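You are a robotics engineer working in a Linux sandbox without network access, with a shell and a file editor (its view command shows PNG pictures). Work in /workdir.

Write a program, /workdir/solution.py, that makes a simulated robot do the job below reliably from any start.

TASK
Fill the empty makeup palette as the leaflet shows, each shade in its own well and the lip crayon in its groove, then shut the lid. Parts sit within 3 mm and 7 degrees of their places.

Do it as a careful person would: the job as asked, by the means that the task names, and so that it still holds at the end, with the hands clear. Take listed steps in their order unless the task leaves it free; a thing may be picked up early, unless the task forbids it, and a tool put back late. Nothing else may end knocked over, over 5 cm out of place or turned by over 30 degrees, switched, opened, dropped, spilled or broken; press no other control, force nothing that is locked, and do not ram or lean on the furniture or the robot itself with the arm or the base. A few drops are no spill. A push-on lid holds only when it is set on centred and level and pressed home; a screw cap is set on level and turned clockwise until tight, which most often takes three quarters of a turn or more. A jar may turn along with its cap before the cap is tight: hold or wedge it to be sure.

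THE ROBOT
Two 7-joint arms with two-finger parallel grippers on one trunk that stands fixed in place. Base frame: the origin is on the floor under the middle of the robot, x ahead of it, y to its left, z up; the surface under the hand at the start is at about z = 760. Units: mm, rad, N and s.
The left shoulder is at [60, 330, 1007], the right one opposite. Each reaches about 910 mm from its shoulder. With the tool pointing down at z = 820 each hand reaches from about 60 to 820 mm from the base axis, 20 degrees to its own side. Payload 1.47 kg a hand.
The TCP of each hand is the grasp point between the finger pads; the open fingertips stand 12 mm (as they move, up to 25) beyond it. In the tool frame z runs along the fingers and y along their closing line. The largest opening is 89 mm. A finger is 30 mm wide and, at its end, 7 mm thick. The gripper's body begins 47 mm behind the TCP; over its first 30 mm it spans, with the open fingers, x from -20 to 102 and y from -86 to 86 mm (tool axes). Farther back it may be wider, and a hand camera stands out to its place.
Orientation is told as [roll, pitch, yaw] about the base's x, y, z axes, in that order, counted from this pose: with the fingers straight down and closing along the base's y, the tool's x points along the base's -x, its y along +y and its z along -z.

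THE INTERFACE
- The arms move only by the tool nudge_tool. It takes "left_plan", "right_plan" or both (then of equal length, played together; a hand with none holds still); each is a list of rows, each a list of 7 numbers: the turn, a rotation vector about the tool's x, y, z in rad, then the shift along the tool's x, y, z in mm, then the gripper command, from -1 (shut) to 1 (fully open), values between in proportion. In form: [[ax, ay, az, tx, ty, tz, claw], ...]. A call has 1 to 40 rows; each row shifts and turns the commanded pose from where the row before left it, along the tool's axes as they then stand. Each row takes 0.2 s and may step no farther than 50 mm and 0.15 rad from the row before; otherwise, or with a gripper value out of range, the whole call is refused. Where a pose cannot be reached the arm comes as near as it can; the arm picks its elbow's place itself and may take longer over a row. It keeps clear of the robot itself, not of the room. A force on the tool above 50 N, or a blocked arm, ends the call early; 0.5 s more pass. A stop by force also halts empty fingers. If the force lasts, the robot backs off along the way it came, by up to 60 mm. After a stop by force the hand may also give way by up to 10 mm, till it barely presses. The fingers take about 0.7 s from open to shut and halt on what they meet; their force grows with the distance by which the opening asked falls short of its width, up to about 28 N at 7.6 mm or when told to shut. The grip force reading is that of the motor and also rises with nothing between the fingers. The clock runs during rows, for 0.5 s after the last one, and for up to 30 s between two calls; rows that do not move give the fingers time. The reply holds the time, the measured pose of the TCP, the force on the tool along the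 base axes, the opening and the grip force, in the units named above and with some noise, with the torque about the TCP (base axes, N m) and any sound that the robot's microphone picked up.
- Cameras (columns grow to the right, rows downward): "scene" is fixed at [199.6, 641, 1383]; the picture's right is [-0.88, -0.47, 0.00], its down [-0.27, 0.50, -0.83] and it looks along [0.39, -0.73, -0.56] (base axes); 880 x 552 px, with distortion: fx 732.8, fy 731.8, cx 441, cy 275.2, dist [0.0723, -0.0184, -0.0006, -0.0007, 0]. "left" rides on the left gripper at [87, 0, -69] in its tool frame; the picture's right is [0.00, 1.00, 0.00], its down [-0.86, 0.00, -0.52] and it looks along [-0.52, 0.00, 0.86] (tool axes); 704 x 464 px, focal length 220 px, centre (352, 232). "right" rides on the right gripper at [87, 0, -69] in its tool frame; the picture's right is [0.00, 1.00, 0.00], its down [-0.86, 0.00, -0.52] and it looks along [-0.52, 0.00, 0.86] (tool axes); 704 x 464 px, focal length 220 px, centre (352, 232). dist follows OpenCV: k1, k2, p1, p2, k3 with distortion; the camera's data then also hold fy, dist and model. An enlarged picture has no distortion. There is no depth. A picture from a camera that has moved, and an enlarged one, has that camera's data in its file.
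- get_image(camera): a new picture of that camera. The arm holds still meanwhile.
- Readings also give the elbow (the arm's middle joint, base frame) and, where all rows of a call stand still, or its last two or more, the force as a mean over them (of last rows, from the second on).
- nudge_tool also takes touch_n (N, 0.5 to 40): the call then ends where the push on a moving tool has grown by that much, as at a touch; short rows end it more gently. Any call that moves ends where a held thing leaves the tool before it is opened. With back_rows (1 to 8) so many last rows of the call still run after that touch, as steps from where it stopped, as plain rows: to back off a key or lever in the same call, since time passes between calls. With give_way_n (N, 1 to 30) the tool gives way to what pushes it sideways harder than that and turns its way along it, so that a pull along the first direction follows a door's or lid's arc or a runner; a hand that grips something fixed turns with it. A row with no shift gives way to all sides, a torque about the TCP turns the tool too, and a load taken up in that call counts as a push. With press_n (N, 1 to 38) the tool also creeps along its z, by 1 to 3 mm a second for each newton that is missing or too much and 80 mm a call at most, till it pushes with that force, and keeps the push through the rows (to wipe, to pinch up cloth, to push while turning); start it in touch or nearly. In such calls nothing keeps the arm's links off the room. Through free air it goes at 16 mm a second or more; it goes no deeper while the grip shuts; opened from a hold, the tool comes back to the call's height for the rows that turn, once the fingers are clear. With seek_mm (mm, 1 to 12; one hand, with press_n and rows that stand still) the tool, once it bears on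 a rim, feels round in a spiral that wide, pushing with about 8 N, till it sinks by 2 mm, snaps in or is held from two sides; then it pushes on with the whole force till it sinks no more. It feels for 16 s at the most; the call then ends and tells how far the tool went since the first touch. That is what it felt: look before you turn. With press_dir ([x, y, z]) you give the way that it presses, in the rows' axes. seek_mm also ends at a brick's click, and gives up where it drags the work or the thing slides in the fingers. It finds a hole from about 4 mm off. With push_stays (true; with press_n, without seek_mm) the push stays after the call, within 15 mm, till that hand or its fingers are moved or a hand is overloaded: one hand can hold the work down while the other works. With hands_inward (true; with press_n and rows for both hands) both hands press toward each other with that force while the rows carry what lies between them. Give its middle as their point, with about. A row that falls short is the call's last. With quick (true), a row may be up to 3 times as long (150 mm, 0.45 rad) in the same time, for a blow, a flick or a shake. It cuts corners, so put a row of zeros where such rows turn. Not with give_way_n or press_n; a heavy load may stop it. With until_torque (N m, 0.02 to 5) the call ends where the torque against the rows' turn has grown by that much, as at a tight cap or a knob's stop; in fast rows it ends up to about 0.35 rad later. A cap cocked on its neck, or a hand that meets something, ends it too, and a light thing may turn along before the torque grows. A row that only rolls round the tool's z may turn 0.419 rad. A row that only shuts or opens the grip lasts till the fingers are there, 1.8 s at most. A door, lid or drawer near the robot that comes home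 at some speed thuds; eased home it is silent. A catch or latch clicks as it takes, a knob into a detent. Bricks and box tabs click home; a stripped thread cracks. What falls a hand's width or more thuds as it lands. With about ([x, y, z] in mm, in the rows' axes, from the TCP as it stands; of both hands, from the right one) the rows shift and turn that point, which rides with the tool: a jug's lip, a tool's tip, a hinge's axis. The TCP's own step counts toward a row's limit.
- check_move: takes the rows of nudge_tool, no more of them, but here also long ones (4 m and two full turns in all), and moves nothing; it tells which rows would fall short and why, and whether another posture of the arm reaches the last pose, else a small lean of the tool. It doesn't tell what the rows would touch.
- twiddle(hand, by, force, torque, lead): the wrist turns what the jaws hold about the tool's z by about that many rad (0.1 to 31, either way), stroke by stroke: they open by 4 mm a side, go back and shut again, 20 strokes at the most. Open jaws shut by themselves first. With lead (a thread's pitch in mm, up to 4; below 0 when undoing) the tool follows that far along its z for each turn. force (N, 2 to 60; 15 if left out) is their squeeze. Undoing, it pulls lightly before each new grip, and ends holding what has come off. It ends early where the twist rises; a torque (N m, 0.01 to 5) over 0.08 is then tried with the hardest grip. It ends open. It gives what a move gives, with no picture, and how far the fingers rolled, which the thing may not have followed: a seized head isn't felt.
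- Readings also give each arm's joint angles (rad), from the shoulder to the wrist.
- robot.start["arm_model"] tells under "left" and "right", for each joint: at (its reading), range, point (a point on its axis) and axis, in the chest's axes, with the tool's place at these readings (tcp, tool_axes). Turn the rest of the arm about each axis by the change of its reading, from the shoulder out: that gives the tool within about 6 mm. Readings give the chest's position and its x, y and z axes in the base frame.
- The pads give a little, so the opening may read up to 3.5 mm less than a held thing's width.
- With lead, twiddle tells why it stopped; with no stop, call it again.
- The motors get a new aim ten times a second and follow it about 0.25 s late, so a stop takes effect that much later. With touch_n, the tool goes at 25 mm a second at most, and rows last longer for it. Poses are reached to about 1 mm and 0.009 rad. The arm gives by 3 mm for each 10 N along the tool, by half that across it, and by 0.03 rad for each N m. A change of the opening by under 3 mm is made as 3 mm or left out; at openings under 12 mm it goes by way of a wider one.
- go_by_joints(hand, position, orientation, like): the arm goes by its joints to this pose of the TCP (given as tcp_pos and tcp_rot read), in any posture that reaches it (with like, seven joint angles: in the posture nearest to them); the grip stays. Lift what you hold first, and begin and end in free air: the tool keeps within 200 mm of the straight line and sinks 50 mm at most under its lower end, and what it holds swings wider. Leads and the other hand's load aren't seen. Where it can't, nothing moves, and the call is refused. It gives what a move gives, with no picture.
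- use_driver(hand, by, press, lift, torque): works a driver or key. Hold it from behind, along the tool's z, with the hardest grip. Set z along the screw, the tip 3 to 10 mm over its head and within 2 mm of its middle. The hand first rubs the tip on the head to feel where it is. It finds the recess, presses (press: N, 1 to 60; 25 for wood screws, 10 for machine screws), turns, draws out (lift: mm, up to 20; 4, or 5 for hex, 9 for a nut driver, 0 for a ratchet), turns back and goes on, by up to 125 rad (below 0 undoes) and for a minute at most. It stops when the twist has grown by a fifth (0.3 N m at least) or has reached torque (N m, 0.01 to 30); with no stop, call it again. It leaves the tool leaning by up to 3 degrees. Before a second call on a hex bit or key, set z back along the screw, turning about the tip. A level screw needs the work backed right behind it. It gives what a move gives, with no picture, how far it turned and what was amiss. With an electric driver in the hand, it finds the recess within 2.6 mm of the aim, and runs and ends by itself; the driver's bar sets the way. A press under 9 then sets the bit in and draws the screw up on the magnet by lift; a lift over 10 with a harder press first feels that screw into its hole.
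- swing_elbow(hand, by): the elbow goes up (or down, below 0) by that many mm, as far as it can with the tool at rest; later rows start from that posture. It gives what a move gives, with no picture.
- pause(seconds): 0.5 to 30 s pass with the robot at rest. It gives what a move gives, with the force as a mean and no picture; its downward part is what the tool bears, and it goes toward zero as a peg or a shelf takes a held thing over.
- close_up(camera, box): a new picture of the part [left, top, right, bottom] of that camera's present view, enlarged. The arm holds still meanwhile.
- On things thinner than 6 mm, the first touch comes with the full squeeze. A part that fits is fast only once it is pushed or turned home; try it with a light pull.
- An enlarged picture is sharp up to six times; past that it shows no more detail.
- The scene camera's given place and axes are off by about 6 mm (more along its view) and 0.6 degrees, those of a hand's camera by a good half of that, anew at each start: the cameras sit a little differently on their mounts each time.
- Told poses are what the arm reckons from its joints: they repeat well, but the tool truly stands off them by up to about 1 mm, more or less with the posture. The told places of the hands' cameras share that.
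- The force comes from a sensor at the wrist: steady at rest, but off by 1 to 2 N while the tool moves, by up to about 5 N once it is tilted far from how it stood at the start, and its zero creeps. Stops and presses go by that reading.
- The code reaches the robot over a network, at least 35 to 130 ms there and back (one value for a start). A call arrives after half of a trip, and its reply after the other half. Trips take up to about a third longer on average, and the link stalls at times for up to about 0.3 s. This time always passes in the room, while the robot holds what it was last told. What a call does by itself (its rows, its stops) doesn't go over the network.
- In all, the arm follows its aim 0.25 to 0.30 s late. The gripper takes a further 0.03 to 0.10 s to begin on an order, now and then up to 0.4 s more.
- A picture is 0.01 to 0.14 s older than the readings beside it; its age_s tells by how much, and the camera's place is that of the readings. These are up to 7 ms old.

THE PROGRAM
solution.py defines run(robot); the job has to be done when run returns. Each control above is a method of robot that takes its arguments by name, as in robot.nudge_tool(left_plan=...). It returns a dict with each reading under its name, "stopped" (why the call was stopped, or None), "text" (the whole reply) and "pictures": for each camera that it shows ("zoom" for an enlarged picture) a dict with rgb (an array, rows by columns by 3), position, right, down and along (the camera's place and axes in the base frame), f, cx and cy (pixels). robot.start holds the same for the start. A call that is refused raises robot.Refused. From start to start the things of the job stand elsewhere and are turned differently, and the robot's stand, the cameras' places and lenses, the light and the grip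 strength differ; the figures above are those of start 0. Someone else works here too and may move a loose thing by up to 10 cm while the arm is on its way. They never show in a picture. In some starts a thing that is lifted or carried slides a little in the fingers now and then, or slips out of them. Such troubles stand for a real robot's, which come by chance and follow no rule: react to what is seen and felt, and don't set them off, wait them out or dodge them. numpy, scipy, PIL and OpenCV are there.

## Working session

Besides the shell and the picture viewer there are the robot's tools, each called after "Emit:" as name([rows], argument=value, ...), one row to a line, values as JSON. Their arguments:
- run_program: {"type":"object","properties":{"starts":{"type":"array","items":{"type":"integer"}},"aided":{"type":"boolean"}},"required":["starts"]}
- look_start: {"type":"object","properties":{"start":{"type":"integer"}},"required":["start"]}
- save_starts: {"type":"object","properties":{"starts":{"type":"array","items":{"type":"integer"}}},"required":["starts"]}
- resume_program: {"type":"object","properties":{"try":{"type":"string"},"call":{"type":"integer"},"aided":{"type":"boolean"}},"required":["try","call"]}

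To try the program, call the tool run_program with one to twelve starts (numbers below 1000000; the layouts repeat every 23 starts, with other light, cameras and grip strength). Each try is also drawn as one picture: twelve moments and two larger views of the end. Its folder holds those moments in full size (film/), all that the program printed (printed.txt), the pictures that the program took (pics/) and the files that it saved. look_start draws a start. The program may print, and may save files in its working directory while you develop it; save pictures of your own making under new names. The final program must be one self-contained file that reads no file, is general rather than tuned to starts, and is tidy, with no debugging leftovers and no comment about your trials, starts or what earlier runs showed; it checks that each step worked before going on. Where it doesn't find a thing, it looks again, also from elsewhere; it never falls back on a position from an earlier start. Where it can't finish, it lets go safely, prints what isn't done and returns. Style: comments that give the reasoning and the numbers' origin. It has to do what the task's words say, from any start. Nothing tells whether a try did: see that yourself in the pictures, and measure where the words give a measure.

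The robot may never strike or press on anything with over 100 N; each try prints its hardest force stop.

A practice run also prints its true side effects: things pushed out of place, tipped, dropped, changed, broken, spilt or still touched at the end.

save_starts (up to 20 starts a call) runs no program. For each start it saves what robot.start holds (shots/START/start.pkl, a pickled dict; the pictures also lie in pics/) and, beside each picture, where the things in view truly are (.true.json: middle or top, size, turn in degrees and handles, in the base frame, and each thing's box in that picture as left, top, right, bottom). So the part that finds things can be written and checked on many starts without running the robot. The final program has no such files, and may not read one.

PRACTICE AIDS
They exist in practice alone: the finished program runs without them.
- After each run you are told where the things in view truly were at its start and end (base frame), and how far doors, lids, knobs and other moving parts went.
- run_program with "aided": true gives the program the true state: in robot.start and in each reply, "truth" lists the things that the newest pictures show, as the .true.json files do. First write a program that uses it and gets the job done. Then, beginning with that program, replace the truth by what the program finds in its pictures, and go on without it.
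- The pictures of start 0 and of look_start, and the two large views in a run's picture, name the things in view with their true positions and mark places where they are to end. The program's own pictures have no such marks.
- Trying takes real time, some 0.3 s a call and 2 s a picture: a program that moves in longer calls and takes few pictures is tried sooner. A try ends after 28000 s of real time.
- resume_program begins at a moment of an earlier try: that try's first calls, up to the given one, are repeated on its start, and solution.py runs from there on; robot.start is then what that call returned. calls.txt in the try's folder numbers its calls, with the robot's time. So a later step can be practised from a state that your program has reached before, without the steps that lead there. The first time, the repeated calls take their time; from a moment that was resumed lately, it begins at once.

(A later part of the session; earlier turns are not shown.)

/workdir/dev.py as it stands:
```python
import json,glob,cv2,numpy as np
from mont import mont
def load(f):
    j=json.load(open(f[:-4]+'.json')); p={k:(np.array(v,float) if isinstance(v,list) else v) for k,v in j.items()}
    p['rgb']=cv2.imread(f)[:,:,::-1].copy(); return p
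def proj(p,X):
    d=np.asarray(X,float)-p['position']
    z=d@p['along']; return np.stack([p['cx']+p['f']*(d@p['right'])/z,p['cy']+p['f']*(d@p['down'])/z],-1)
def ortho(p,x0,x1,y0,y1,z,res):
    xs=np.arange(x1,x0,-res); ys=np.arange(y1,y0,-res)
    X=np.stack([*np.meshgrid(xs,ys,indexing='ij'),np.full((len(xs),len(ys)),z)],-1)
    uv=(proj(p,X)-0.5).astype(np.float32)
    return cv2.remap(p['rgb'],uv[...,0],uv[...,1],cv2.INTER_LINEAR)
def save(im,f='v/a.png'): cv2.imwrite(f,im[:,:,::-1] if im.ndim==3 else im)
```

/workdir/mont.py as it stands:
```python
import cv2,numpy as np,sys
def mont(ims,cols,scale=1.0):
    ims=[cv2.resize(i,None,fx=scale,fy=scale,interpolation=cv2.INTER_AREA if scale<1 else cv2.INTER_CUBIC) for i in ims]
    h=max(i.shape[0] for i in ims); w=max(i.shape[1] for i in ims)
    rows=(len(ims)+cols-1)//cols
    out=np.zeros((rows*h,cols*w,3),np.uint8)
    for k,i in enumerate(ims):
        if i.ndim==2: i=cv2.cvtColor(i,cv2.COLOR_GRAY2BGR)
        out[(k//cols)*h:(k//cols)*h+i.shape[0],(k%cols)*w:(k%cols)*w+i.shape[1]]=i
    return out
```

Emit:
run_program(starts=[2,3,4,5,6,7,8,9,10,11,12], aided=true)

```text
start 2: the program ran to its end; ended at 64 s after 58 calls; force stops 0; side effects: none; picture: runs/010_start2/film.png
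truly, at the start (base frame, mm): refill case middle [537.0, 80.0, 773.0], turned -90.0 degrees; eyeshadow refill middle [478.0, -176.0, 773.0], turned -173.0 degrees; eyeshadow refill middle [466.0, 292.0, 773.0], turned -127.0 degrees; eyeshadow refill middle [528.0, -142.0, 773.0], turned -47.0 degrees; eyeshadow refill middle [380.0, 234.0, 773.0], turned -65.0 degrees; eyeshadow refill middle [607.0, -139.0, 773.0], turned 98.0 degrees; eyeshadow refill middle [538.0, 300.0, 773.0], turned 0.0 degrees; eyeshadow refill middle [397.0, 138.0, 773.0], turned 83.0 degrees; eyeshadow refill middle [419.0, -6.0, 773.0], turned 25.0 degrees; blush refill middle [560.0, 366.0, 770.0], turned -135.0 degrees; blush refill middle [372.0, 73.0, 773.0], turned -105.0 degrees; lip crayon middle [371.0, -110.0, 773.0], turned -123.0 degrees; project board middle [502.0, 80.0, 765.0], turned -90.0 degrees; refill case lid middle [646.0, 80.0, 833.0], turned to 120.0 degrees (shut 0.0, open 120.0); bangle middle [575.0, 458.0, 765.0], turned -72.0 degrees; swatch card middle [665.0, -360.0, 760.0], turned -84.0 degrees
truly, at the end (base frame, mm): refill case middle [537.0, 80.0, 773.0], turned -90.0 degrees; eyeshadow refill middle [443.0, -121.0, 773.0], turned -174.0 degrees; eyeshadow refill middle [466.0, 292.0, 773.0], turned -127.0 degrees; eyeshadow refill middle [528.0, -142.0, 773.0], turned -47.0 degrees; eyeshadow refill middle [380.0, 234.0, 773.0], turned -65.0 degrees; eyeshadow refill middle [607.0, -139.0, 773.0], turned 98.0 degrees; eyeshadow refill middle [538.0, 300.0, 773.0], turned 0.0 degrees; eyeshadow refill middle [397.0, 138.0, 773.0], turned 83.0 degrees; eyeshadow refill middle [419.0, -6.0, 773.0], turned 25.0 degrees; blush refill middle [560.0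, 366.0, 770.0], turned -135.0 degrees; blush refill middle [372.0, 73.0, 773.0], turned -105.0 degrees; lip crayon middle [371.0, -110.0, 773.0], turned -123.0 degrees; bangle middle [575.0, 458.0, 765.0], turned -72.0 degrees; project board middle [502.0, 80.0, 765.0], turned -90.0 degrees; swatch card middle [665.0, -360.0, 760.0], turned -84.0 degrees; refill case lid middle [646.0, 80.0, 833.0], turned to 120.0 degrees (shut 0.0, open 120.0)
truly, parts that move: refill case lid turns from 0 (shut) to 120 (open) degrees: 120 at the start, 120 to 120 on the way, 120 at the end; mirror light knob turns from 0 (shut) to 120 (open) degrees: 0 at the start, 0 to 0 on the way, 0 at the end

start 3: the program ran to its end; ended at 73 s after 60 calls; force stops 0; side effects: none; picture: runs/010_start3/film.png
truly, at the start (base frame, mm): refill case middle [637.0, 30.0, 773.0], turned -90.0 degrees; eyeshadow refill middle [457.0, -83.0, 771.0], turned 58.0 degrees; eyeshadow refill middle [461.0, 209.0, 772.0], turned -117.0 degrees; eyeshadow refill middle [587.0, -259.0, 770.0], turned 38.0 degrees; eyeshadow refill middle [641.0, 218.0, 773.0], turned -1.0 degrees; eyeshadow refill middle [484.0, -132.0, 773.0], turned -89.0 degrees; eyeshadow refill middle [502.0, 271.0, 773.0], turned -82.0 degrees; eyeshadow refill middle [680.0, 278.0, 773.0], turned -112.0 degrees; eyeshadow refill middle [521.0, -211.0, 773.0], turned -138.0 degrees; blush refill middle [531.0, 174.0, 773.0], turned 167.0 degrees; blush refill middle [715.0, -134.0, 773.0], turned 7.0 degrees; lip crayon middle [475.0, 94.0, 773.0], turned -93.0 degrees; project board middle [602.0, 30.0, 765.0], turned -90.0 degrees; bangle middle [640.0, 452.0, 765.0], turned -68.0 degrees
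truly, at the end (base frame, mm): refill case middle [637.0, 30.0, 773.0], turned -90.0 degrees; eyeshadow refill middle [457.0, -83.0, 771.0], turned 58.0 degrees; eyeshadow refill middle [461.0, 209.0, 772.0], turned -117.0 degrees; eyeshadow refill middle [587.0, -259.0, 770.0], turned 38.0 degrees; eyeshadow refill middle [641.0, 218.0, 773.0], turned -1.0 degrees; eyeshadow refill middle [484.0, -132.0, 773.0], turned -89.0 degrees; eyeshadow refill middle [502.0, 271.0, 773.0], turned -82.0 degrees; eyeshadow refill middle [680.0, 278.0, 773.0], turned -112.0 degrees; eyeshadow refill middle [595.0, -171.0, 773.0], turned -137.0 degrees; blush refill middle [531.0, 174.0, 773.0], turned 167.0 degrees; blush refill middle [715.0, -134.0, 773.0], turned 7.0 degrees; lip crayon middle [475.0, 94.0, 773.0], turned -93.0 degrees; bangle middle [640.0, 452.0, 765.0], turned -68.0 degrees
truly, parts that move: refill case lid turns from 0 (shut) to 120 (open) degrees: 120 at the start, 120 to 120 on the way, 120 at the end; mirror light knob turns from 0 (shut) to 120 (open) degrees: 0 at the start, 0 to 0 on the way, 0 at the end

start 4: the program ran to its end; ended at 58 s after 50 calls; force stops 0; side effects: none; picture: runs/010_start4/film.png
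truly, at the start (base frame, mm): refill case middle [714.0, -75.0, 773.0], turned 92.0 degrees; eyeshadow refill middle [535.0, -305.0, 773.0], turned 145.0 degrees; eyeshadow refill middle [544.0, 155.0, 773.0], turned -58.0 degrees; eyeshadow refill middle [509.0, -247.0, 771.0], turned 152.0 degrees; eyeshadow refill middle [708.0, 103.0, 773.0], turned -159.0 degrees; eyeshadow refill middle [693.0, -280.0, 773.0], turned 172.0 degrees; eyeshadow refill middle [587.0, 36.0, 773.0], turned -148.0 degrees; eyeshadow refill middle [645.0, 103.0, 773.0], turned -63.0 degrees; eyeshadow refill middle [613.0, -348.0, 771.0], turned 51.0 degrees; blush refill middle [694.0, 177.0, 773.0], turned -152.0 degrees; blush refill middle [567.0, -162.0, 773.0], turned -127.0 degrees; lip crayon middle [547.0, -70.0, 773.0], turned -90.0 degrees; refill case lid middle [605.0, -78.0, 833.0], turned to 120.0 degrees (shut 0.0, open 120.0); project board middle [652.0, -70.0, 765.0], turned -90.0 degrees; bangle middle [699.0, 345.0, 765.0], turned -58.0 degrees
truly, at the end (base frame, mm): refill case middle [714.0, -75.0, 773.0], turned 92.0 degrees; eyeshadow refill middle [535.0, -305.0, 773.0], turned 145.0 degrees; eyeshadow refill middle [544.0, 155.0, 773.0], turned -58.0 degrees; eyeshadow refill middle [509.0, -247.0, 771.0], turned 152.0 degrees; eyeshadow refill middle [708.0, 103.0, 773.0], turned -159.0 degrees; eyeshadow refill middle [693.0, -280.0, 773.0], turned 172.0 degrees; eyeshadow refill middle [587.0, 36.0, 773.0], turned -148.0 degrees; eyeshadow refill middle [645.0, 103.0, 773.0], turned -63.0 degrees; eyeshadow refill middle [613.0, -348.0, 771.0], turned 51.0 degrees; blush refill middle [694.0, 177.0, 773.0], turned -152.0 degrees; blush refill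 middle [567.0, -162.0, 773.0], turned -127.0 degrees; lip crayon middle [547.0, -70.0, 773.0], turned -90.0 degrees; refill case lid middle [605.0, -78.0, 833.0], turned to 120.0 degrees (shut 0.0, open 120.0); bangle middle [699.0, 345.0, 765.0], turned -58.0 degrees
truly, parts that move: refill case lid turns from 0 (shut) to 120 (open) degrees: 120 at the start, 120 to 120 on the way, 120 at the end; mirror light knob turns from 0 (shut) to 120 (open) degrees: 0 at the start, 0 to 0 on the way, 0 at the end; mirror head turns from 0 (shut) to 180 (open) degrees: 0 at the start, 0 to 0 on the way, 0 at the end

start 5: the program ran to its end; ended at 69 s after 60 calls; force stops 0; side effects: none; picture: runs/010_start5/film.png
truly, at the start (base frame, mm): refill case middle [537.0, -70.0, 773.0], turned -90.0 degrees; eyeshadow refill middle [372.0, -250.0, 773.0], turned 174.0 degrees; eyeshadow refill middle [420.0, -5.0, 773.0], turned 155.0 degrees; eyeshadow refill middle [463.0, -359.0, 767.0], turned -8.0 degrees; eyeshadow refill middle [560.0, 129.0, 773.0], turned 87.0 degrees; eyeshadow refill middle [604.0, -324.0, 773.0], turned 101.0 degrees; eyeshadow refill middle [472.0, 220.0, 767.0], turned 77.0 degrees; eyeshadow refill middle [412.0, 161.0, 773.0], turned -123.0 degrees; eyeshadow refill middle [444.0, -291.0, 773.0], turned 95.0 degrees; blush refill middle [578.0, 188.0, 773.0], turned -163.0 degrees; blush refill middle [551.0, -245.0, 773.0], turned -11.0 degrees; lip crayon middle [368.0, 38.0, 773.0], turned -78.0 degrees; project board middle [502.0, -70.0, 765.0], turned -90.0 degrees; refill case lid middle [646.0, -70.0, 833.0], turned to 120.0 degrees (shut 0.0, open 120.0); bangle middle [554.0, 342.0, 765.0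], turned -82.0 degrees
truly, at the end (base frame, mm): refill case middle [537.0, -70.0, 773.0], turned -90.0 degrees; eyeshadow refill middle [372.0, -250.0, 773.0], turned 174.0 degrees; eyeshadow refill middle [420.0, -5.0, 773.0], turned 155.0 degrees; eyeshadow refill middle [463.0, -359.0, 767.0], turned -8.0 degrees; eyeshadow refill middle [560.0, 129.0, 773.0], turned 87.0 degrees; eyeshadow refill middle [604.0, -324.0, 773.0], turned 101.0 degrees; eyeshadow refill middle [472.0, 220.0, 767.0], turned 77.0 degrees; eyeshadow refill middle [412.0, 161.0, 773.0], turned -123.0 degrees; eyeshadow refill middle [444.0, -291.0, 773.0], turned 95.0 degrees; blush refill middle [578.0, 188.0, 773.0], turned -163.0 degrees; blush refill middle [551.0, -245.0, 773.0], turned -11.0 degrees; lip crayon middle [368.0, 38.0, 773.0], turned -78.0 degrees; bangle middle [554.0, 342.0, 765.0], turned -82.0 degrees; project board middle [502.0, -70.0, 765.0], turned -90.0 degrees; brush washing bowl middle [700.0, 319.0, 789.0], turned -8.0 degrees; refill case lid middle [646.0, -70.0, 833.0], turned to 120.0 degrees (shut 0.0, open 120.0)
truly, parts that move: refill case lid turns from 0 (shut) to 120 (open) degrees: 120 at the start, 120 to 120 on the way, 120 at the end; mirror light knob turns from 0 (shut) to 120 (open) degrees: 0 at the start, 0 to 0 on the way, 0 at the end

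start 6: the program ran to its end; ended at 71 s after 62 calls; force stops 0; side effects: none; picture: runs/010_start6/film.png
truly, at the start (base frame, mm): refill case middle [637.0, -120.0, 773.0], turned -90.0 degrees; eyeshadow refill middle [488.0, -354.0, 773.0], turned 145.0 degrees; eyeshadow refill middle [686.0, 73.0, 773.0], turned 11.0 degrees; eyeshadow refill middle [478.0, 24.0, 773.0], turned -100.0 degrees; eyeshadow refill middle [663.0, 135.0, 773.0], turned 102.0 degrees; eyeshadow refill middle [681.0, -363.0, 773.0], turned -48.0 degrees; eyeshadow refill middle [535.0, -178.0, 773.0], turned 13.0 degrees; eyeshadow refill middle [550.0, 87.0, 773.0], turned -106.0 degrees; eyeshadow refill middle [472.0, -252.0, 773.0], turned 97.0 degrees; blush refill middle [477.0, 141.0, 773.0], turned 105.0 degrees; blush refill middle [576.0, -398.0, 771.0], turned -159.0 degrees; lip crayon middle [526.0, -65.0, 773.0], turned 114.0 degrees; bangle middle [656.0, 240.0, 765.0], turned -123.0 degrees; project board middle [602.0, -120.0, 765.0], turned -90.0 degrees; refill case lid middle [746.0, -120.0, 833.0], turned to 120.0 degrees (shut 0.0, open 120.0)
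truly, at the end (base frame, mm): refill case middle [637.0, -120.0, 773.0], turned -90.0 degrees; eyeshadow refill middle [488.0, -354.0, 773.0], turned 145.0 degrees; eyeshadow refill middle [686.0, 73.0, 773.0], turned 11.0 degrees; eyeshadow refill middle [478.0, 24.0, 773.0], turned -100.0 degrees; eyeshadow refill middle [663.0, 135.0, 773.0], turned 102.0 degrees; eyeshadow refill middle [681.0, -363.0, 773.0], turned -48.0 degrees; eyeshadow refill middle [535.0, -178.0, 773.0], turned 13.0 degrees; eyeshadow refill middle [550.0, 87.0, 773.0], turned -106.0 degrees; eyeshadow refill middle [472.0, -252.0, 773.0], turned 97.0 degrees; blush refill middle [477.0, 141.0, 773.0], turned 105.0 degrees; blush refill middle [576.0, -398.0, 771.0], turned -159.0 degrees; lip crayon middle [526.0, -65.0, 773.0], turned 114.0 degrees; bangle middle [656.0, 240.0, 765.0], turned -123.0 degrees; project board middle [602.0, -120.0, 765.0], turned -90.0 degrees
truly, parts that move: refill case lid turns from 0 (shut) to 120 (open) degrees: 120 at the start, 120 to 120 on the way, 120 at the end; mirror light knob turns from 0 (shut) to 120 (open) degrees: 0 at the start, 0 to 0 on the way, 0 at the end

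start 7: the program ran to its end; ended at 67 s after 62 calls; force stops 0; side effects: none; picture: runs/010_start7/film.png
truly, at the start (base frame, mm): refill case middle [537.0, 30.0, 773.0], turned -90.0 degrees; eyeshadow refill middle [353.0, -133.0, 770.0], turned -87.0 degrees; eyeshadow refill middle [392.0, 116.0, 773.0], turned 144.0 degrees; eyeshadow refill middle [468.0, -204.0, 773.0], turned 99.0 degrees; eyeshadow refill middle [507.0, 307.0, 771.0], turned -101.0 degrees; eyeshadow refill middle [372.0, -191.0, 773.0], turned -148.0 degrees; eyeshadow refill middle [372.0, 239.0, 773.0], turned 73.0 degrees; eyeshadow refill middle [423.0, 287.0, 773.0], turned -79.0 degrees; eyeshadow refill middle [439.0, -40.0, 773.0], turned 168.0 degrees; blush refill middle [435.0, 175.0, 773.0], turned 142.0 degrees; blush refill middle [593.0, -197.0, 773.0], turned -176.0 degrees; lip crayon middle [397.0, 30.0, 773.0], turned -90.0 degrees; project board middle [502.0, 30.0, 765.0], turned -90.0 degrees; refill case lid middle [646.0, 30.0, 833.0], turned to 120.0 degrees (shut 0.0, open 120.0); bangle middle [524.0, 427.0, 765.0], turned -128.0 degrees; palette leaflet middle [750.0, 105.0, 893.0], turned -90.0 degrees
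truly, at the end (base frame, mm): refill case middle [537.0, 30.0, 773.0], turned -90.0 degrees; eyeshadow refill middle [353.0, -133.0, 770.0], turned -87.0 degrees; eyeshadow refill middle [392.0, 116.0, 773.0], turned 144.0 degrees; eyeshadow refill middle [468.0, -204.0, 773.0], turned 99.0 degrees; eyeshadow refill middle [507.0, 307.0, 771.0], turned -101.0 degrees; eyeshadow refill middle [372.0, -191.0, 773.0], turned -148.0 degrees; eyeshadow refill middle [372.0, 239.0, 773.0], turned 73.0 degrees; eyeshadow refill middle [423.0, 287.0, 773.0], turned -79.0 degrees; eyeshadow refill middle [439.0, -40.0, 773.0], turned 168.0 degrees; blush refill middle [435.0, 175.0, 773.0], turned 142.0 degrees; blush refill middle [593.0, -197.0, 773.0], turned -176.0 degrees; lip crayon middle [397.0, 30.0, 773.0], turned -90.0 degrees; bangle middle [524.0, 427.0, 765.0], turned -128.0 degrees; swatch card middle [665.0, -410.0, 760.0], turned -84.0 degrees; project board middle [502.0, 30.0, 765.0], turned -90.0 degrees; brush washing bowl middle [702.0, 405.0, 788.0], turned -5.0 degrees
truly, parts that move: refill case lid turns from 0 (shut) to 120 (open) degrees: 120 at the start, 120 to 120 on the way, 120 at the end; mirror light knob turns from 0 (shut) to 120 (open) degrees: 0 at the start, 0 to 0 on the way, 0 at the end

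start 8: the program ran to its end; ended at 77 s after 64 calls; force stops 0; side effects: none; picture: runs/010_start8/film.png
truly, at the start (base frame, mm): refill case middle [637.0, -120.0, 773.0], turned -90.0 degrees; eyeshadow refill middle [557.0, -289.0, 773.0], turned -125.0 degrees; eyeshadow refill middle [640.0, 169.0, 770.0], turned 51.0 degrees; eyeshadow refill middle [509.0, -349.0, 773.0], turned 89.0 degrees; eyeshadow refill middle [476.0, 104.0, 773.0], turned -163.0 degrees; eyeshadow refill middle [499.0, -400.0, 771.0], turned 49.0 degrees; eyeshadow refill middle [541.0, -160.0, 773.0], turned -171.0 degrees; eyeshadow refill middle [549.0, 171.0, 767.0], turned 158.0 degrees; eyeshadow refill middle [492.0, -212.0, 773.0], turned 98.0 degrees; blush refill middle [692.0, 115.0, 773.0], turned -90.0 degrees; blush refill middle [615.0, -356.0, 773.0], turned 71.0 degrees; lip crayon middle [487.0, -21.0, 773.0], turned 44.0 degrees; project board middle [602.0, -120.0, 765.0], turned -90.0 degrees; bangle middle [651.0, 330.0, 765.0], turned -69.0 degrees; refill case lid middle [746.0, -120.0, 833.0], turned to 120.0 degrees (shut 0.0, open 120.0); palette leaflet middle [850.0, -45.0, 893.0], turned -90.0 degrees
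truly, at the end (base frame, mm): refill case middle [637.0, -120.0, 773.0], turned -90.0 degrees; eyeshadow refill middle [557.0, -289.0, 773.0], turned -125.0 degrees; eyeshadow refill middle [640.0, 169.0, 770.0], turned 51.0 degrees; eyeshadow refill middle [509.0, -349.0, 773.0], turned 89.0 degrees; eyeshadow refill middle [476.0, 104.0, 773.0], turned -163.0 degrees; eyeshadow refill middle [499.0, -400.0, 771.0], turned 49.0 degrees; eyeshadow refill middle [541.0, -160.0, 773.0], turned -171.0 degrees; eyeshadow refill middle [549.0, 171.0, 767.0], turned 158.0 degrees; eyeshadow refill middle [492.0, -212.0, 773.0], turned 98.0 degrees; blush refill middle [692.0, 115.0, 773.0], turned -90.0 degrees; blush refill middle [615.0, -356.0, 773.0], turned 71.0 degrees; lip crayon middle [487.0, -21.0, 773.0], turned 44.0 degrees; bangle middle [651.0, 330.0, 765.0], turned -69.0 degrees; project board middle [602.0, -120.0, 765.0], turned -90.0 degrees
truly, parts that move: refill case lid turns from 0 (shut) to 120 (open) degrees: 120 at the start, 120 to 120 on the way, 120 at the end; silver hair clip arm turns from 0 (shut) to 24 (open) degrees: -0 at the start, -0 to -0 on the way, -0 at the end; mirror light knob turns from 0 (shut) to 120 (open) degrees: 0 at the start, 0 to 0 on the way, 0 at the end

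start 9: the program ran to its end; ended at 71 s after 62 calls; force stops 0; side effects: none; picture: runs/010_start9/film.png
truly, at the start (base frame, mm): refill case middle [637.0, 80.0, 773.0], turned -90.0 degrees; eyeshadow refill middle [548.0, -205.0, 770.0], turned 48.0 degrees; eyeshadow refill middle [494.0, 318.0, 773.0], turned -99.0 degrees; eyeshadow refill middle [584.0, -95.0, 773.0], turned -29.0 degrees; eyeshadow refill middle [518.0, 171.0, 773.0], turned -65.0 degrees; eyeshadow refill middle [620.0, 232.0, 773.0], turned 18.0 degrees; eyeshadow refill middle [719.0, 323.0, 773.0], turned -162.0 degrees; eyeshadow refill middle [464.0, 62.0, 772.0], turned 104.0 degrees; eyeshadow refill middle [694.0, -180.0, 773.0], turned 31.0 degrees; blush refill middle [462.0, 243.0, 772.0], turned 42.0 degrees; blush refill middle [462.0, -101.0, 772.0], turned 144.0 degrees; lip crayon middle [524.0, 43.0, 773.0], turned 77.0 degrees; project board middle [602.0, 80.0, 765.0], turned -90.0 degrees; refill case lid middle [746.0, 80.0, 833.0], turned to 120.0 degrees (shut 0.0, open 120.0)
truly, at the end (base frame, mm): refill case middle [637.0, 80.0, 773.0], turned -90.0 degrees; eyeshadow refill middle [548.0, -205.0, 770.0], turned 48.0 degrees; eyeshadow refill middle [494.0, 318.0, 773.0], turned -99.0 degrees; eyeshadow refill middle [584.0, -95.0, 773.0], turned -29.0 degrees; eyeshadow refill middle [518.0, 171.0, 773.0], turned -65.0 degrees; eyeshadow refill middle [620.0, 232.0, 773.0], turned 18.0 degrees; eyeshadow refill middle [719.0, 323.0, 773.0], turned -162.0 degrees; eyeshadow refill middle [464.0, 62.0, 772.0], turned 104.0 degrees; eyeshadow refill middle [694.0, -180.0, 773.0], turned 31.0 degrees; blush refill middle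 [462.0, 243.0, 772.0], turned 42.0 degrees; blush refill middle [462.0, -101.0, 772.0], turned 144.0 degrees; lip crayon middle [524.0, 43.0, 773.0], turned 77.0 degrees; project board middle [602.0, 80.0, 765.0], turned -90.0 degrees
truly, parts that move: refill case lid turns from 0 (shut) to 120 (open) degrees: 120 at the start, 120 to 120 on the way, 120 at the end; mirror light knob turns from 0 (shut) to 120 (open) degrees: 0 at the start, 0 to 0 on the way, 0 at the end; mirror head turns from 0 (shut) to 180 (open) degrees: 0 at the start, 0 to 0 on the way, 0 at the end

start 10: the program ran to its end; ended at 78 s after 60 calls; force stops 0; side effects: none; picture: runs/010_start10/film.png
truly, at the start (base frame, mm): refill case middle [587.0, 30.0, 773.0], turned -90.0 degrees; eyeshadow refill middle [494.0, -21.0, 773.0], turned -92.0 degrees; eyeshadow refill middle [404.0, 59.0, 770.0], turned 89.0 degrees; eyeshadow refill middle [635.0, -163.0, 773.0], turned 124.0 degrees; eyeshadow refill middle [461.0, 228.0, 773.0], turned -169.0 degrees; eyeshadow refill middle [659.0, -239.0, 773.0], turned 75.0 degrees; eyeshadow refill middle [668.0, 201.0, 773.0], turned 13.0 degrees; eyeshadow refill middle [518.0, 284.0, 773.0], turned 27.0 degrees; eyeshadow refill middle [508.0, -229.0, 773.0], turned -61.0 degrees; blush refill middle [408.0, 222.0, 771.0], turned -76.0 degrees; blush refill middle [434.0, -138.0, 773.0], turned 124.0 degrees; lip crayon middle [457.0, 120.0, 773.0], turned 81.0 degrees; project board middle [552.0, 30.0, 765.0], turned -90.0 degrees; bangle middle [583.0, 404.0, 765.0], turned -125.0 degrees; refill case lid middle [696.0, 30.0, 833.0], turned to 120.0 degrees (shut 0.0, open 120.0)
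truly, at the end (base frame, mm): refill case middle [587.0, 30.0, 773.0], turned -90.0 degrees; eyeshadow refill middle [494.0, -21.0, 773.0], turned -92.0 degrees; eyeshadow refill middle [404.0, 59.0, 770.0], turned 89.0 degrees; eyeshadow refill middle [635.0, -163.0, 773.0], turned 124.0 degrees; eyeshadow refill middle [461.0, 228.0, 773.0], turned -169.0 degrees; eyeshadow refill middle [659.0, -239.0, 773.0], turned 75.0 degrees; eyeshadow refill middle [668.0, 201.0, 773.0], turned 13.0 degrees; eyeshadow refill middle [511.0, 212.0, 773.0], turned 26.0 degrees; eyeshadow refill middle [508.0, -229.0, 773.0], turned -61.0 degrees; blush refill middle [408.0, 222.0, 771.0], turned -76.0 degrees; blush refill middle [434.0, -138.0, 773.0], turned 124.0 degrees; lip crayon middle [457.0, 120.0, 773.0], turned 81.0 degrees; bangle middle [583.0, 404.0, 765.0], turned -125.0 degrees; project board middle [552.0, 30.0, 765.0], turned -90.0 degrees
truly, parts that move: refill case lid turns from 0 (shut) to 120 (open) degrees: 120 at the start, 120 to 120 on the way, 120 at the end; mirror light knob turns from 0 (shut) to 120 (open) degrees: 0 at the start, 0 to 0 on the way, 0 at the end

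start 11: the program ran to its end; ended at 70 s after 60 calls; force stops 0; side effects: none; picture: runs/010_start11/film.png
truly, at the start (base frame, mm): refill case middle [637.0, -70.0, 773.0], turned -90.0 degrees; eyeshadow refill middle [534.0, -322.0, 773.0], turned 65.0 degrees; eyeshadow refill middle [564.0, 96.0, 773.0], turned -143.0 degrees; eyeshadow refill middle [515.0, -157.0, 773.0], turned 143.0 degrees; eyeshadow refill middle [656.0, 171.0, 773.0], turned 10.0 degrees; eyeshadow refill middle [650.0, -264.0, 773.0], turned -22.0 degrees; eyeshadow refill middle [641.0, 85.0, 773.0], turned -154.0 degrees; eyeshadow refill middle [479.0, 199.0, 773.0], turned -151.0 degrees; eyeshadow refill middle [588.0, -358.0, 770.0], turned -111.0 degrees; blush refill middle [505.0, 83.0, 773.0], turned -131.0 degrees; blush refill middle [480.0, -297.0, 773.0], turned 92.0 degrees; lip crayon middle [497.0, -70.0, 773.0], turned -90.0 degrees; project board middle [602.0, -70.0, 765.0], turned -90.0 degrees; refill case lid middle [746.0, -70.0, 833.0], turned to 120.0 degrees (shut 0.0, open 120.0)
truly, at the end (base frame, mm): refill case middle [637.0, -70.0, 773.0], turned -90.0 degrees; eyeshadow refill middle [534.0, -322.0, 773.0], turned 65.0 degrees; eyeshadow refill middle [564.0, 96.0, 773.0], turned -143.0 degrees; eyeshadow refill middle [515.0, -157.0, 773.0], turned 143.0 degrees; eyeshadow refill middle [656.0, 171.0, 773.0], turned 10.0 degrees; eyeshadow refill middle [650.0, -264.0, 773.0], turned -22.0 degrees; eyeshadow refill middle [641.0, 85.0, 773.0], turned -154.0 degrees; eyeshadow refill middle [479.0, 199.0, 773.0], turned -151.0 degrees; eyeshadow refill middle [588.0, -358.0, 770.0], turned -111.0 degrees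; blush refill middle [505.0, 83.0, 773.0], turned -131.0 degrees; blush refill middle [480.0, -297.0, 773.0], turned 92.0 degrees; lip crayon middle [497.0, -70.0, 773.0], turned -90.0 degrees; bangle middle [639.0, 310.0, 765.0], turned -125.0 degrees; project board middle [602.0, -70.0, 765.0], turned -90.0 degrees
truly, parts that move: refill case lid turns from 0 (shut) to 120 (open) degrees: 120 at the start, 120 to 120 on the way, 120 at the end; mirror light knob turns from 0 (shut) to 120 (open) degrees: 0 at the start, 0 to 0 on the way, 0 at the end

start 12: the program ran to its end; ended at 71 s after 60 calls; force stops 0; side effects: none; picture: runs/010_start12/film.png
truly, at the start (base frame, mm): refill case middle [687.0, -70.0, 773.0], turned -90.0 degrees; eyeshadow refill middle [664.0, -257.0, 773.0], turned 127.0 degrees; eyeshadow refill middle [718.0, 145.0, 773.0], turned -127.0 degrees; eyeshadow refill middle [514.0, -163.0, 772.0], turned 35.0 degrees; eyeshadow refill middle [738.0, 221.0, 769.0], turned -55.0 degrees; eyeshadow refill middle [512.0, -222.0, 772.0], turned 16.0 degrees; eyeshadow refill middle [553.0, 36.0, 773.0], turned 55.0 degrees; eyeshadow refill middle [627.0, 149.0, 773.0], turned -118.0 degrees; eyeshadow refill middle [562.0, -295.0, 773.0], turned 147.0 degrees; blush refill middle [677.0, 203.0, 772.0], turned -5.0 degrees; blush refill middle [628.0, -360.0, 767.0], turned 5.0 degrees; lip crayon middle [578.0, -113.0, 773.0], turned 107.0 degrees; project board middle [652.0, -70.0, 765.0], turned -90.0 degrees
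truly, at the end (base frame, mm): refill case middle [687.0, -70.0, 773.0], turned -90.0 degrees; eyeshadow refill middle [664.0, -257.0, 773.0], turned 127.0 degrees; eyeshadow refill middle [718.0, 145.0, 773.0], turned -127.0 degrees; eyeshadow refill middle [514.0, -163.0, 772.0], turned 35.0 degrees; eyeshadow refill middle [738.0, 221.0, 769.0], turned -55.0 degrees; eyeshadow refill middle [512.0, -222.0, 772.0], turned 16.0 degrees; eyeshadow refill middle [553.0, 36.0, 773.0], turned 55.0 degrees; eyeshadow refill middle [627.0, 149.0, 773.0], turned -118.0 degrees; eyeshadow refill middle [562.0, -295.0, 773.0], turned 147.0 degrees; blush refill middle [677.0, 203.0, 772.0], turned -5.0 degrees; blush refill middle [628.0, -360.0, 767.0], turned 5.0 degrees; lip crayon middle [578.0, -113.0, 773.0], turned 107.0 degrees
truly, parts that move: refill case lid turns from 0 (shut) to 120 (open) degrees: 120 at the start, 120 to 120 on the way, 120 at the end; mirror light knob turns from 0 (shut) to 120 (open) degrees: 0 at the start, 0 to 0 on the way, 0 at the end; mirror head turns from 0 (shut) to 180 (open) degrees: 0 at the start, 0 to 0 on the way, 0 at the end
```

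```bash
cd /workdir; cat >> dev.py <<'E'
import pickle
def data(s):
    return pickle.load(open(sorted(glob.glob(f'runs/*_start{s}/data.pkl'))[-1],'rb'))
def label(im,t):
    im=np.ascontiguousarray(im); cv2.putText(im,str(t),(4,22),0,0.8,(255,255,0),2); return im
E
python3 - <<'E'
from dev import *
ims=[]
for s in range(13):
    ims+=[label(m['pic']['rgb'][::-1,::-1][60:400,100:600],s) for m in data(s)['meta'] if m['tag']=='panel']
for s in (0,4,12): ims+=[cv2.resize(m['pic']['rgb'][::-1,::-1],(500,340),interpolation=cv2.INTER_AREA) for m in data(s)['meta'] if m['tag']=='leaflet']
save(mont(ims,4,0.8))
E
```

```text
(no output)
```

View /workdir/v/a.png

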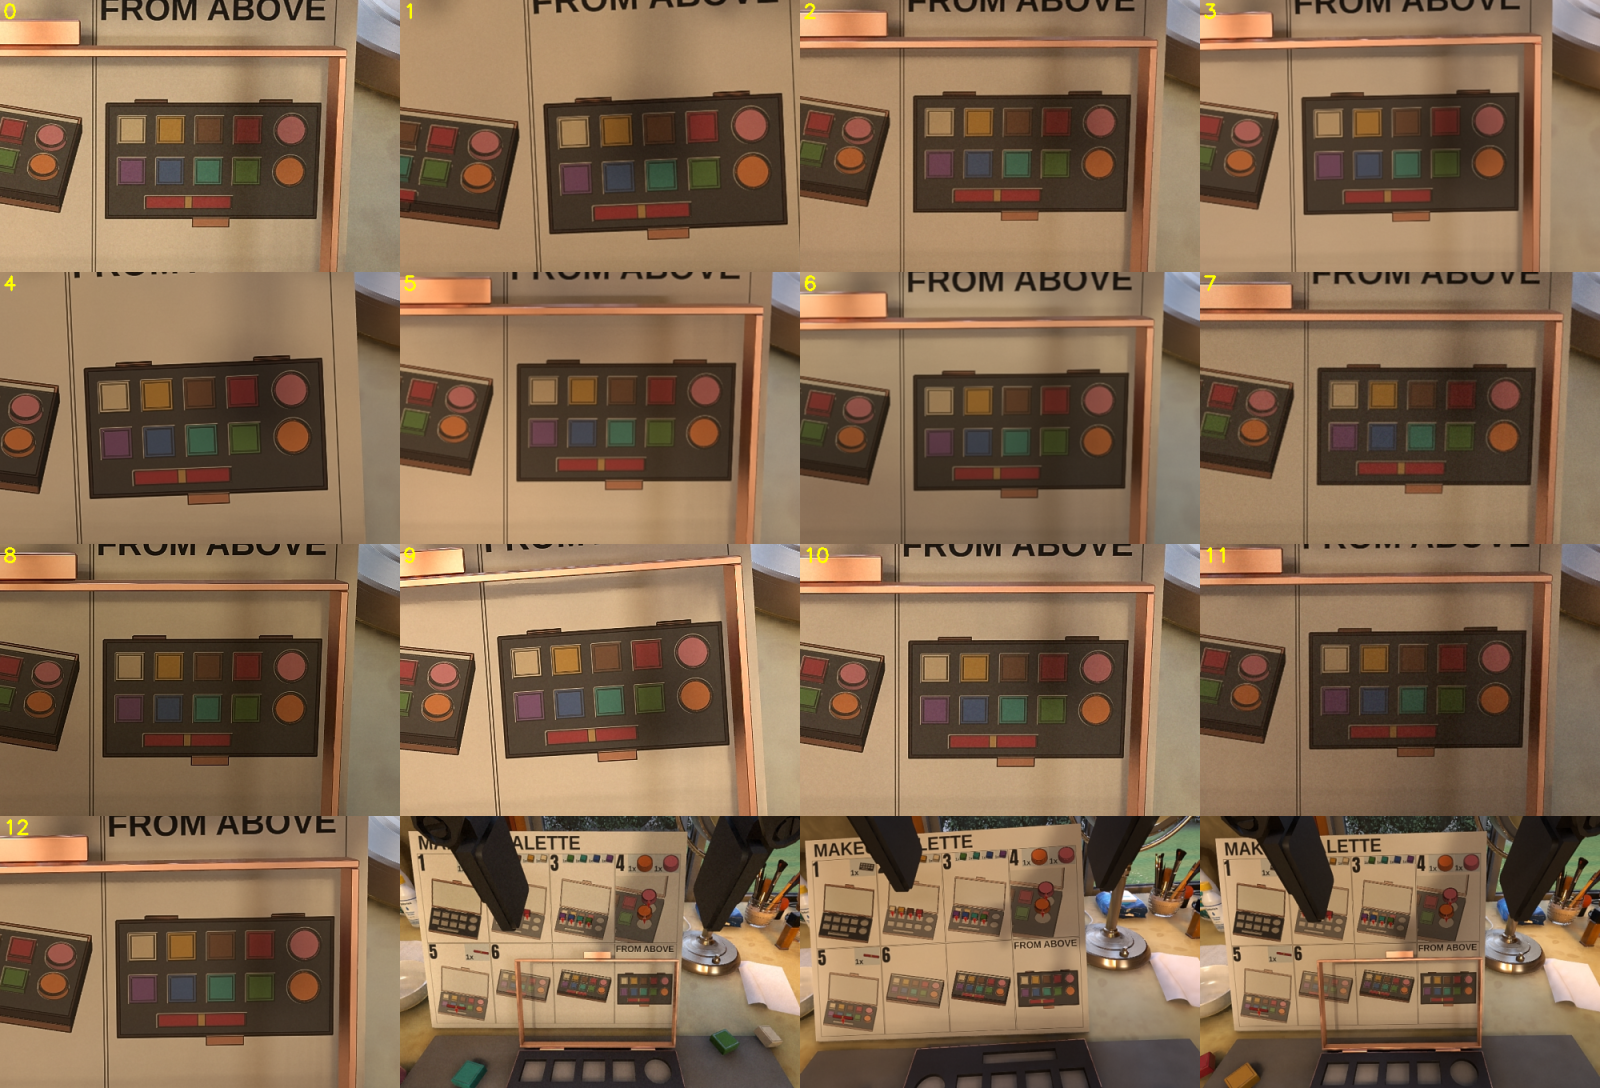

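```bash
cd /workdir; python3 - <<'E'
from dev import *
ims=[]
for s in range(13):
    row=[]
    for m in data(s)['meta']:
        if m['tag']=='part' and 'crayon' not in m['thing']['name']:
            p=m['pic']; c=np.array(m['thing']['centre']); u,v=proj(p,c); r=30*p['f']/((c-p['position'])@p['along'])
            M=np.array([[-r/80,0,u+r],[0,-r/80,v+r]]); row.append(cv2.warpAffine(cv2.GaussianBlur(p['rgb'],(0,0),max(.3,r/200)),M,(160,160),flags=cv2.WARP_INVERSE_MAP|cv2.INTER_LINEAR))
    row[0]=label(row[0],s); ims+=(row+[np.zeros((160,160,3),np.uint8)]*10)[:10]
save(mont(ims[:110],10))
E
```

```text
(no output)
```

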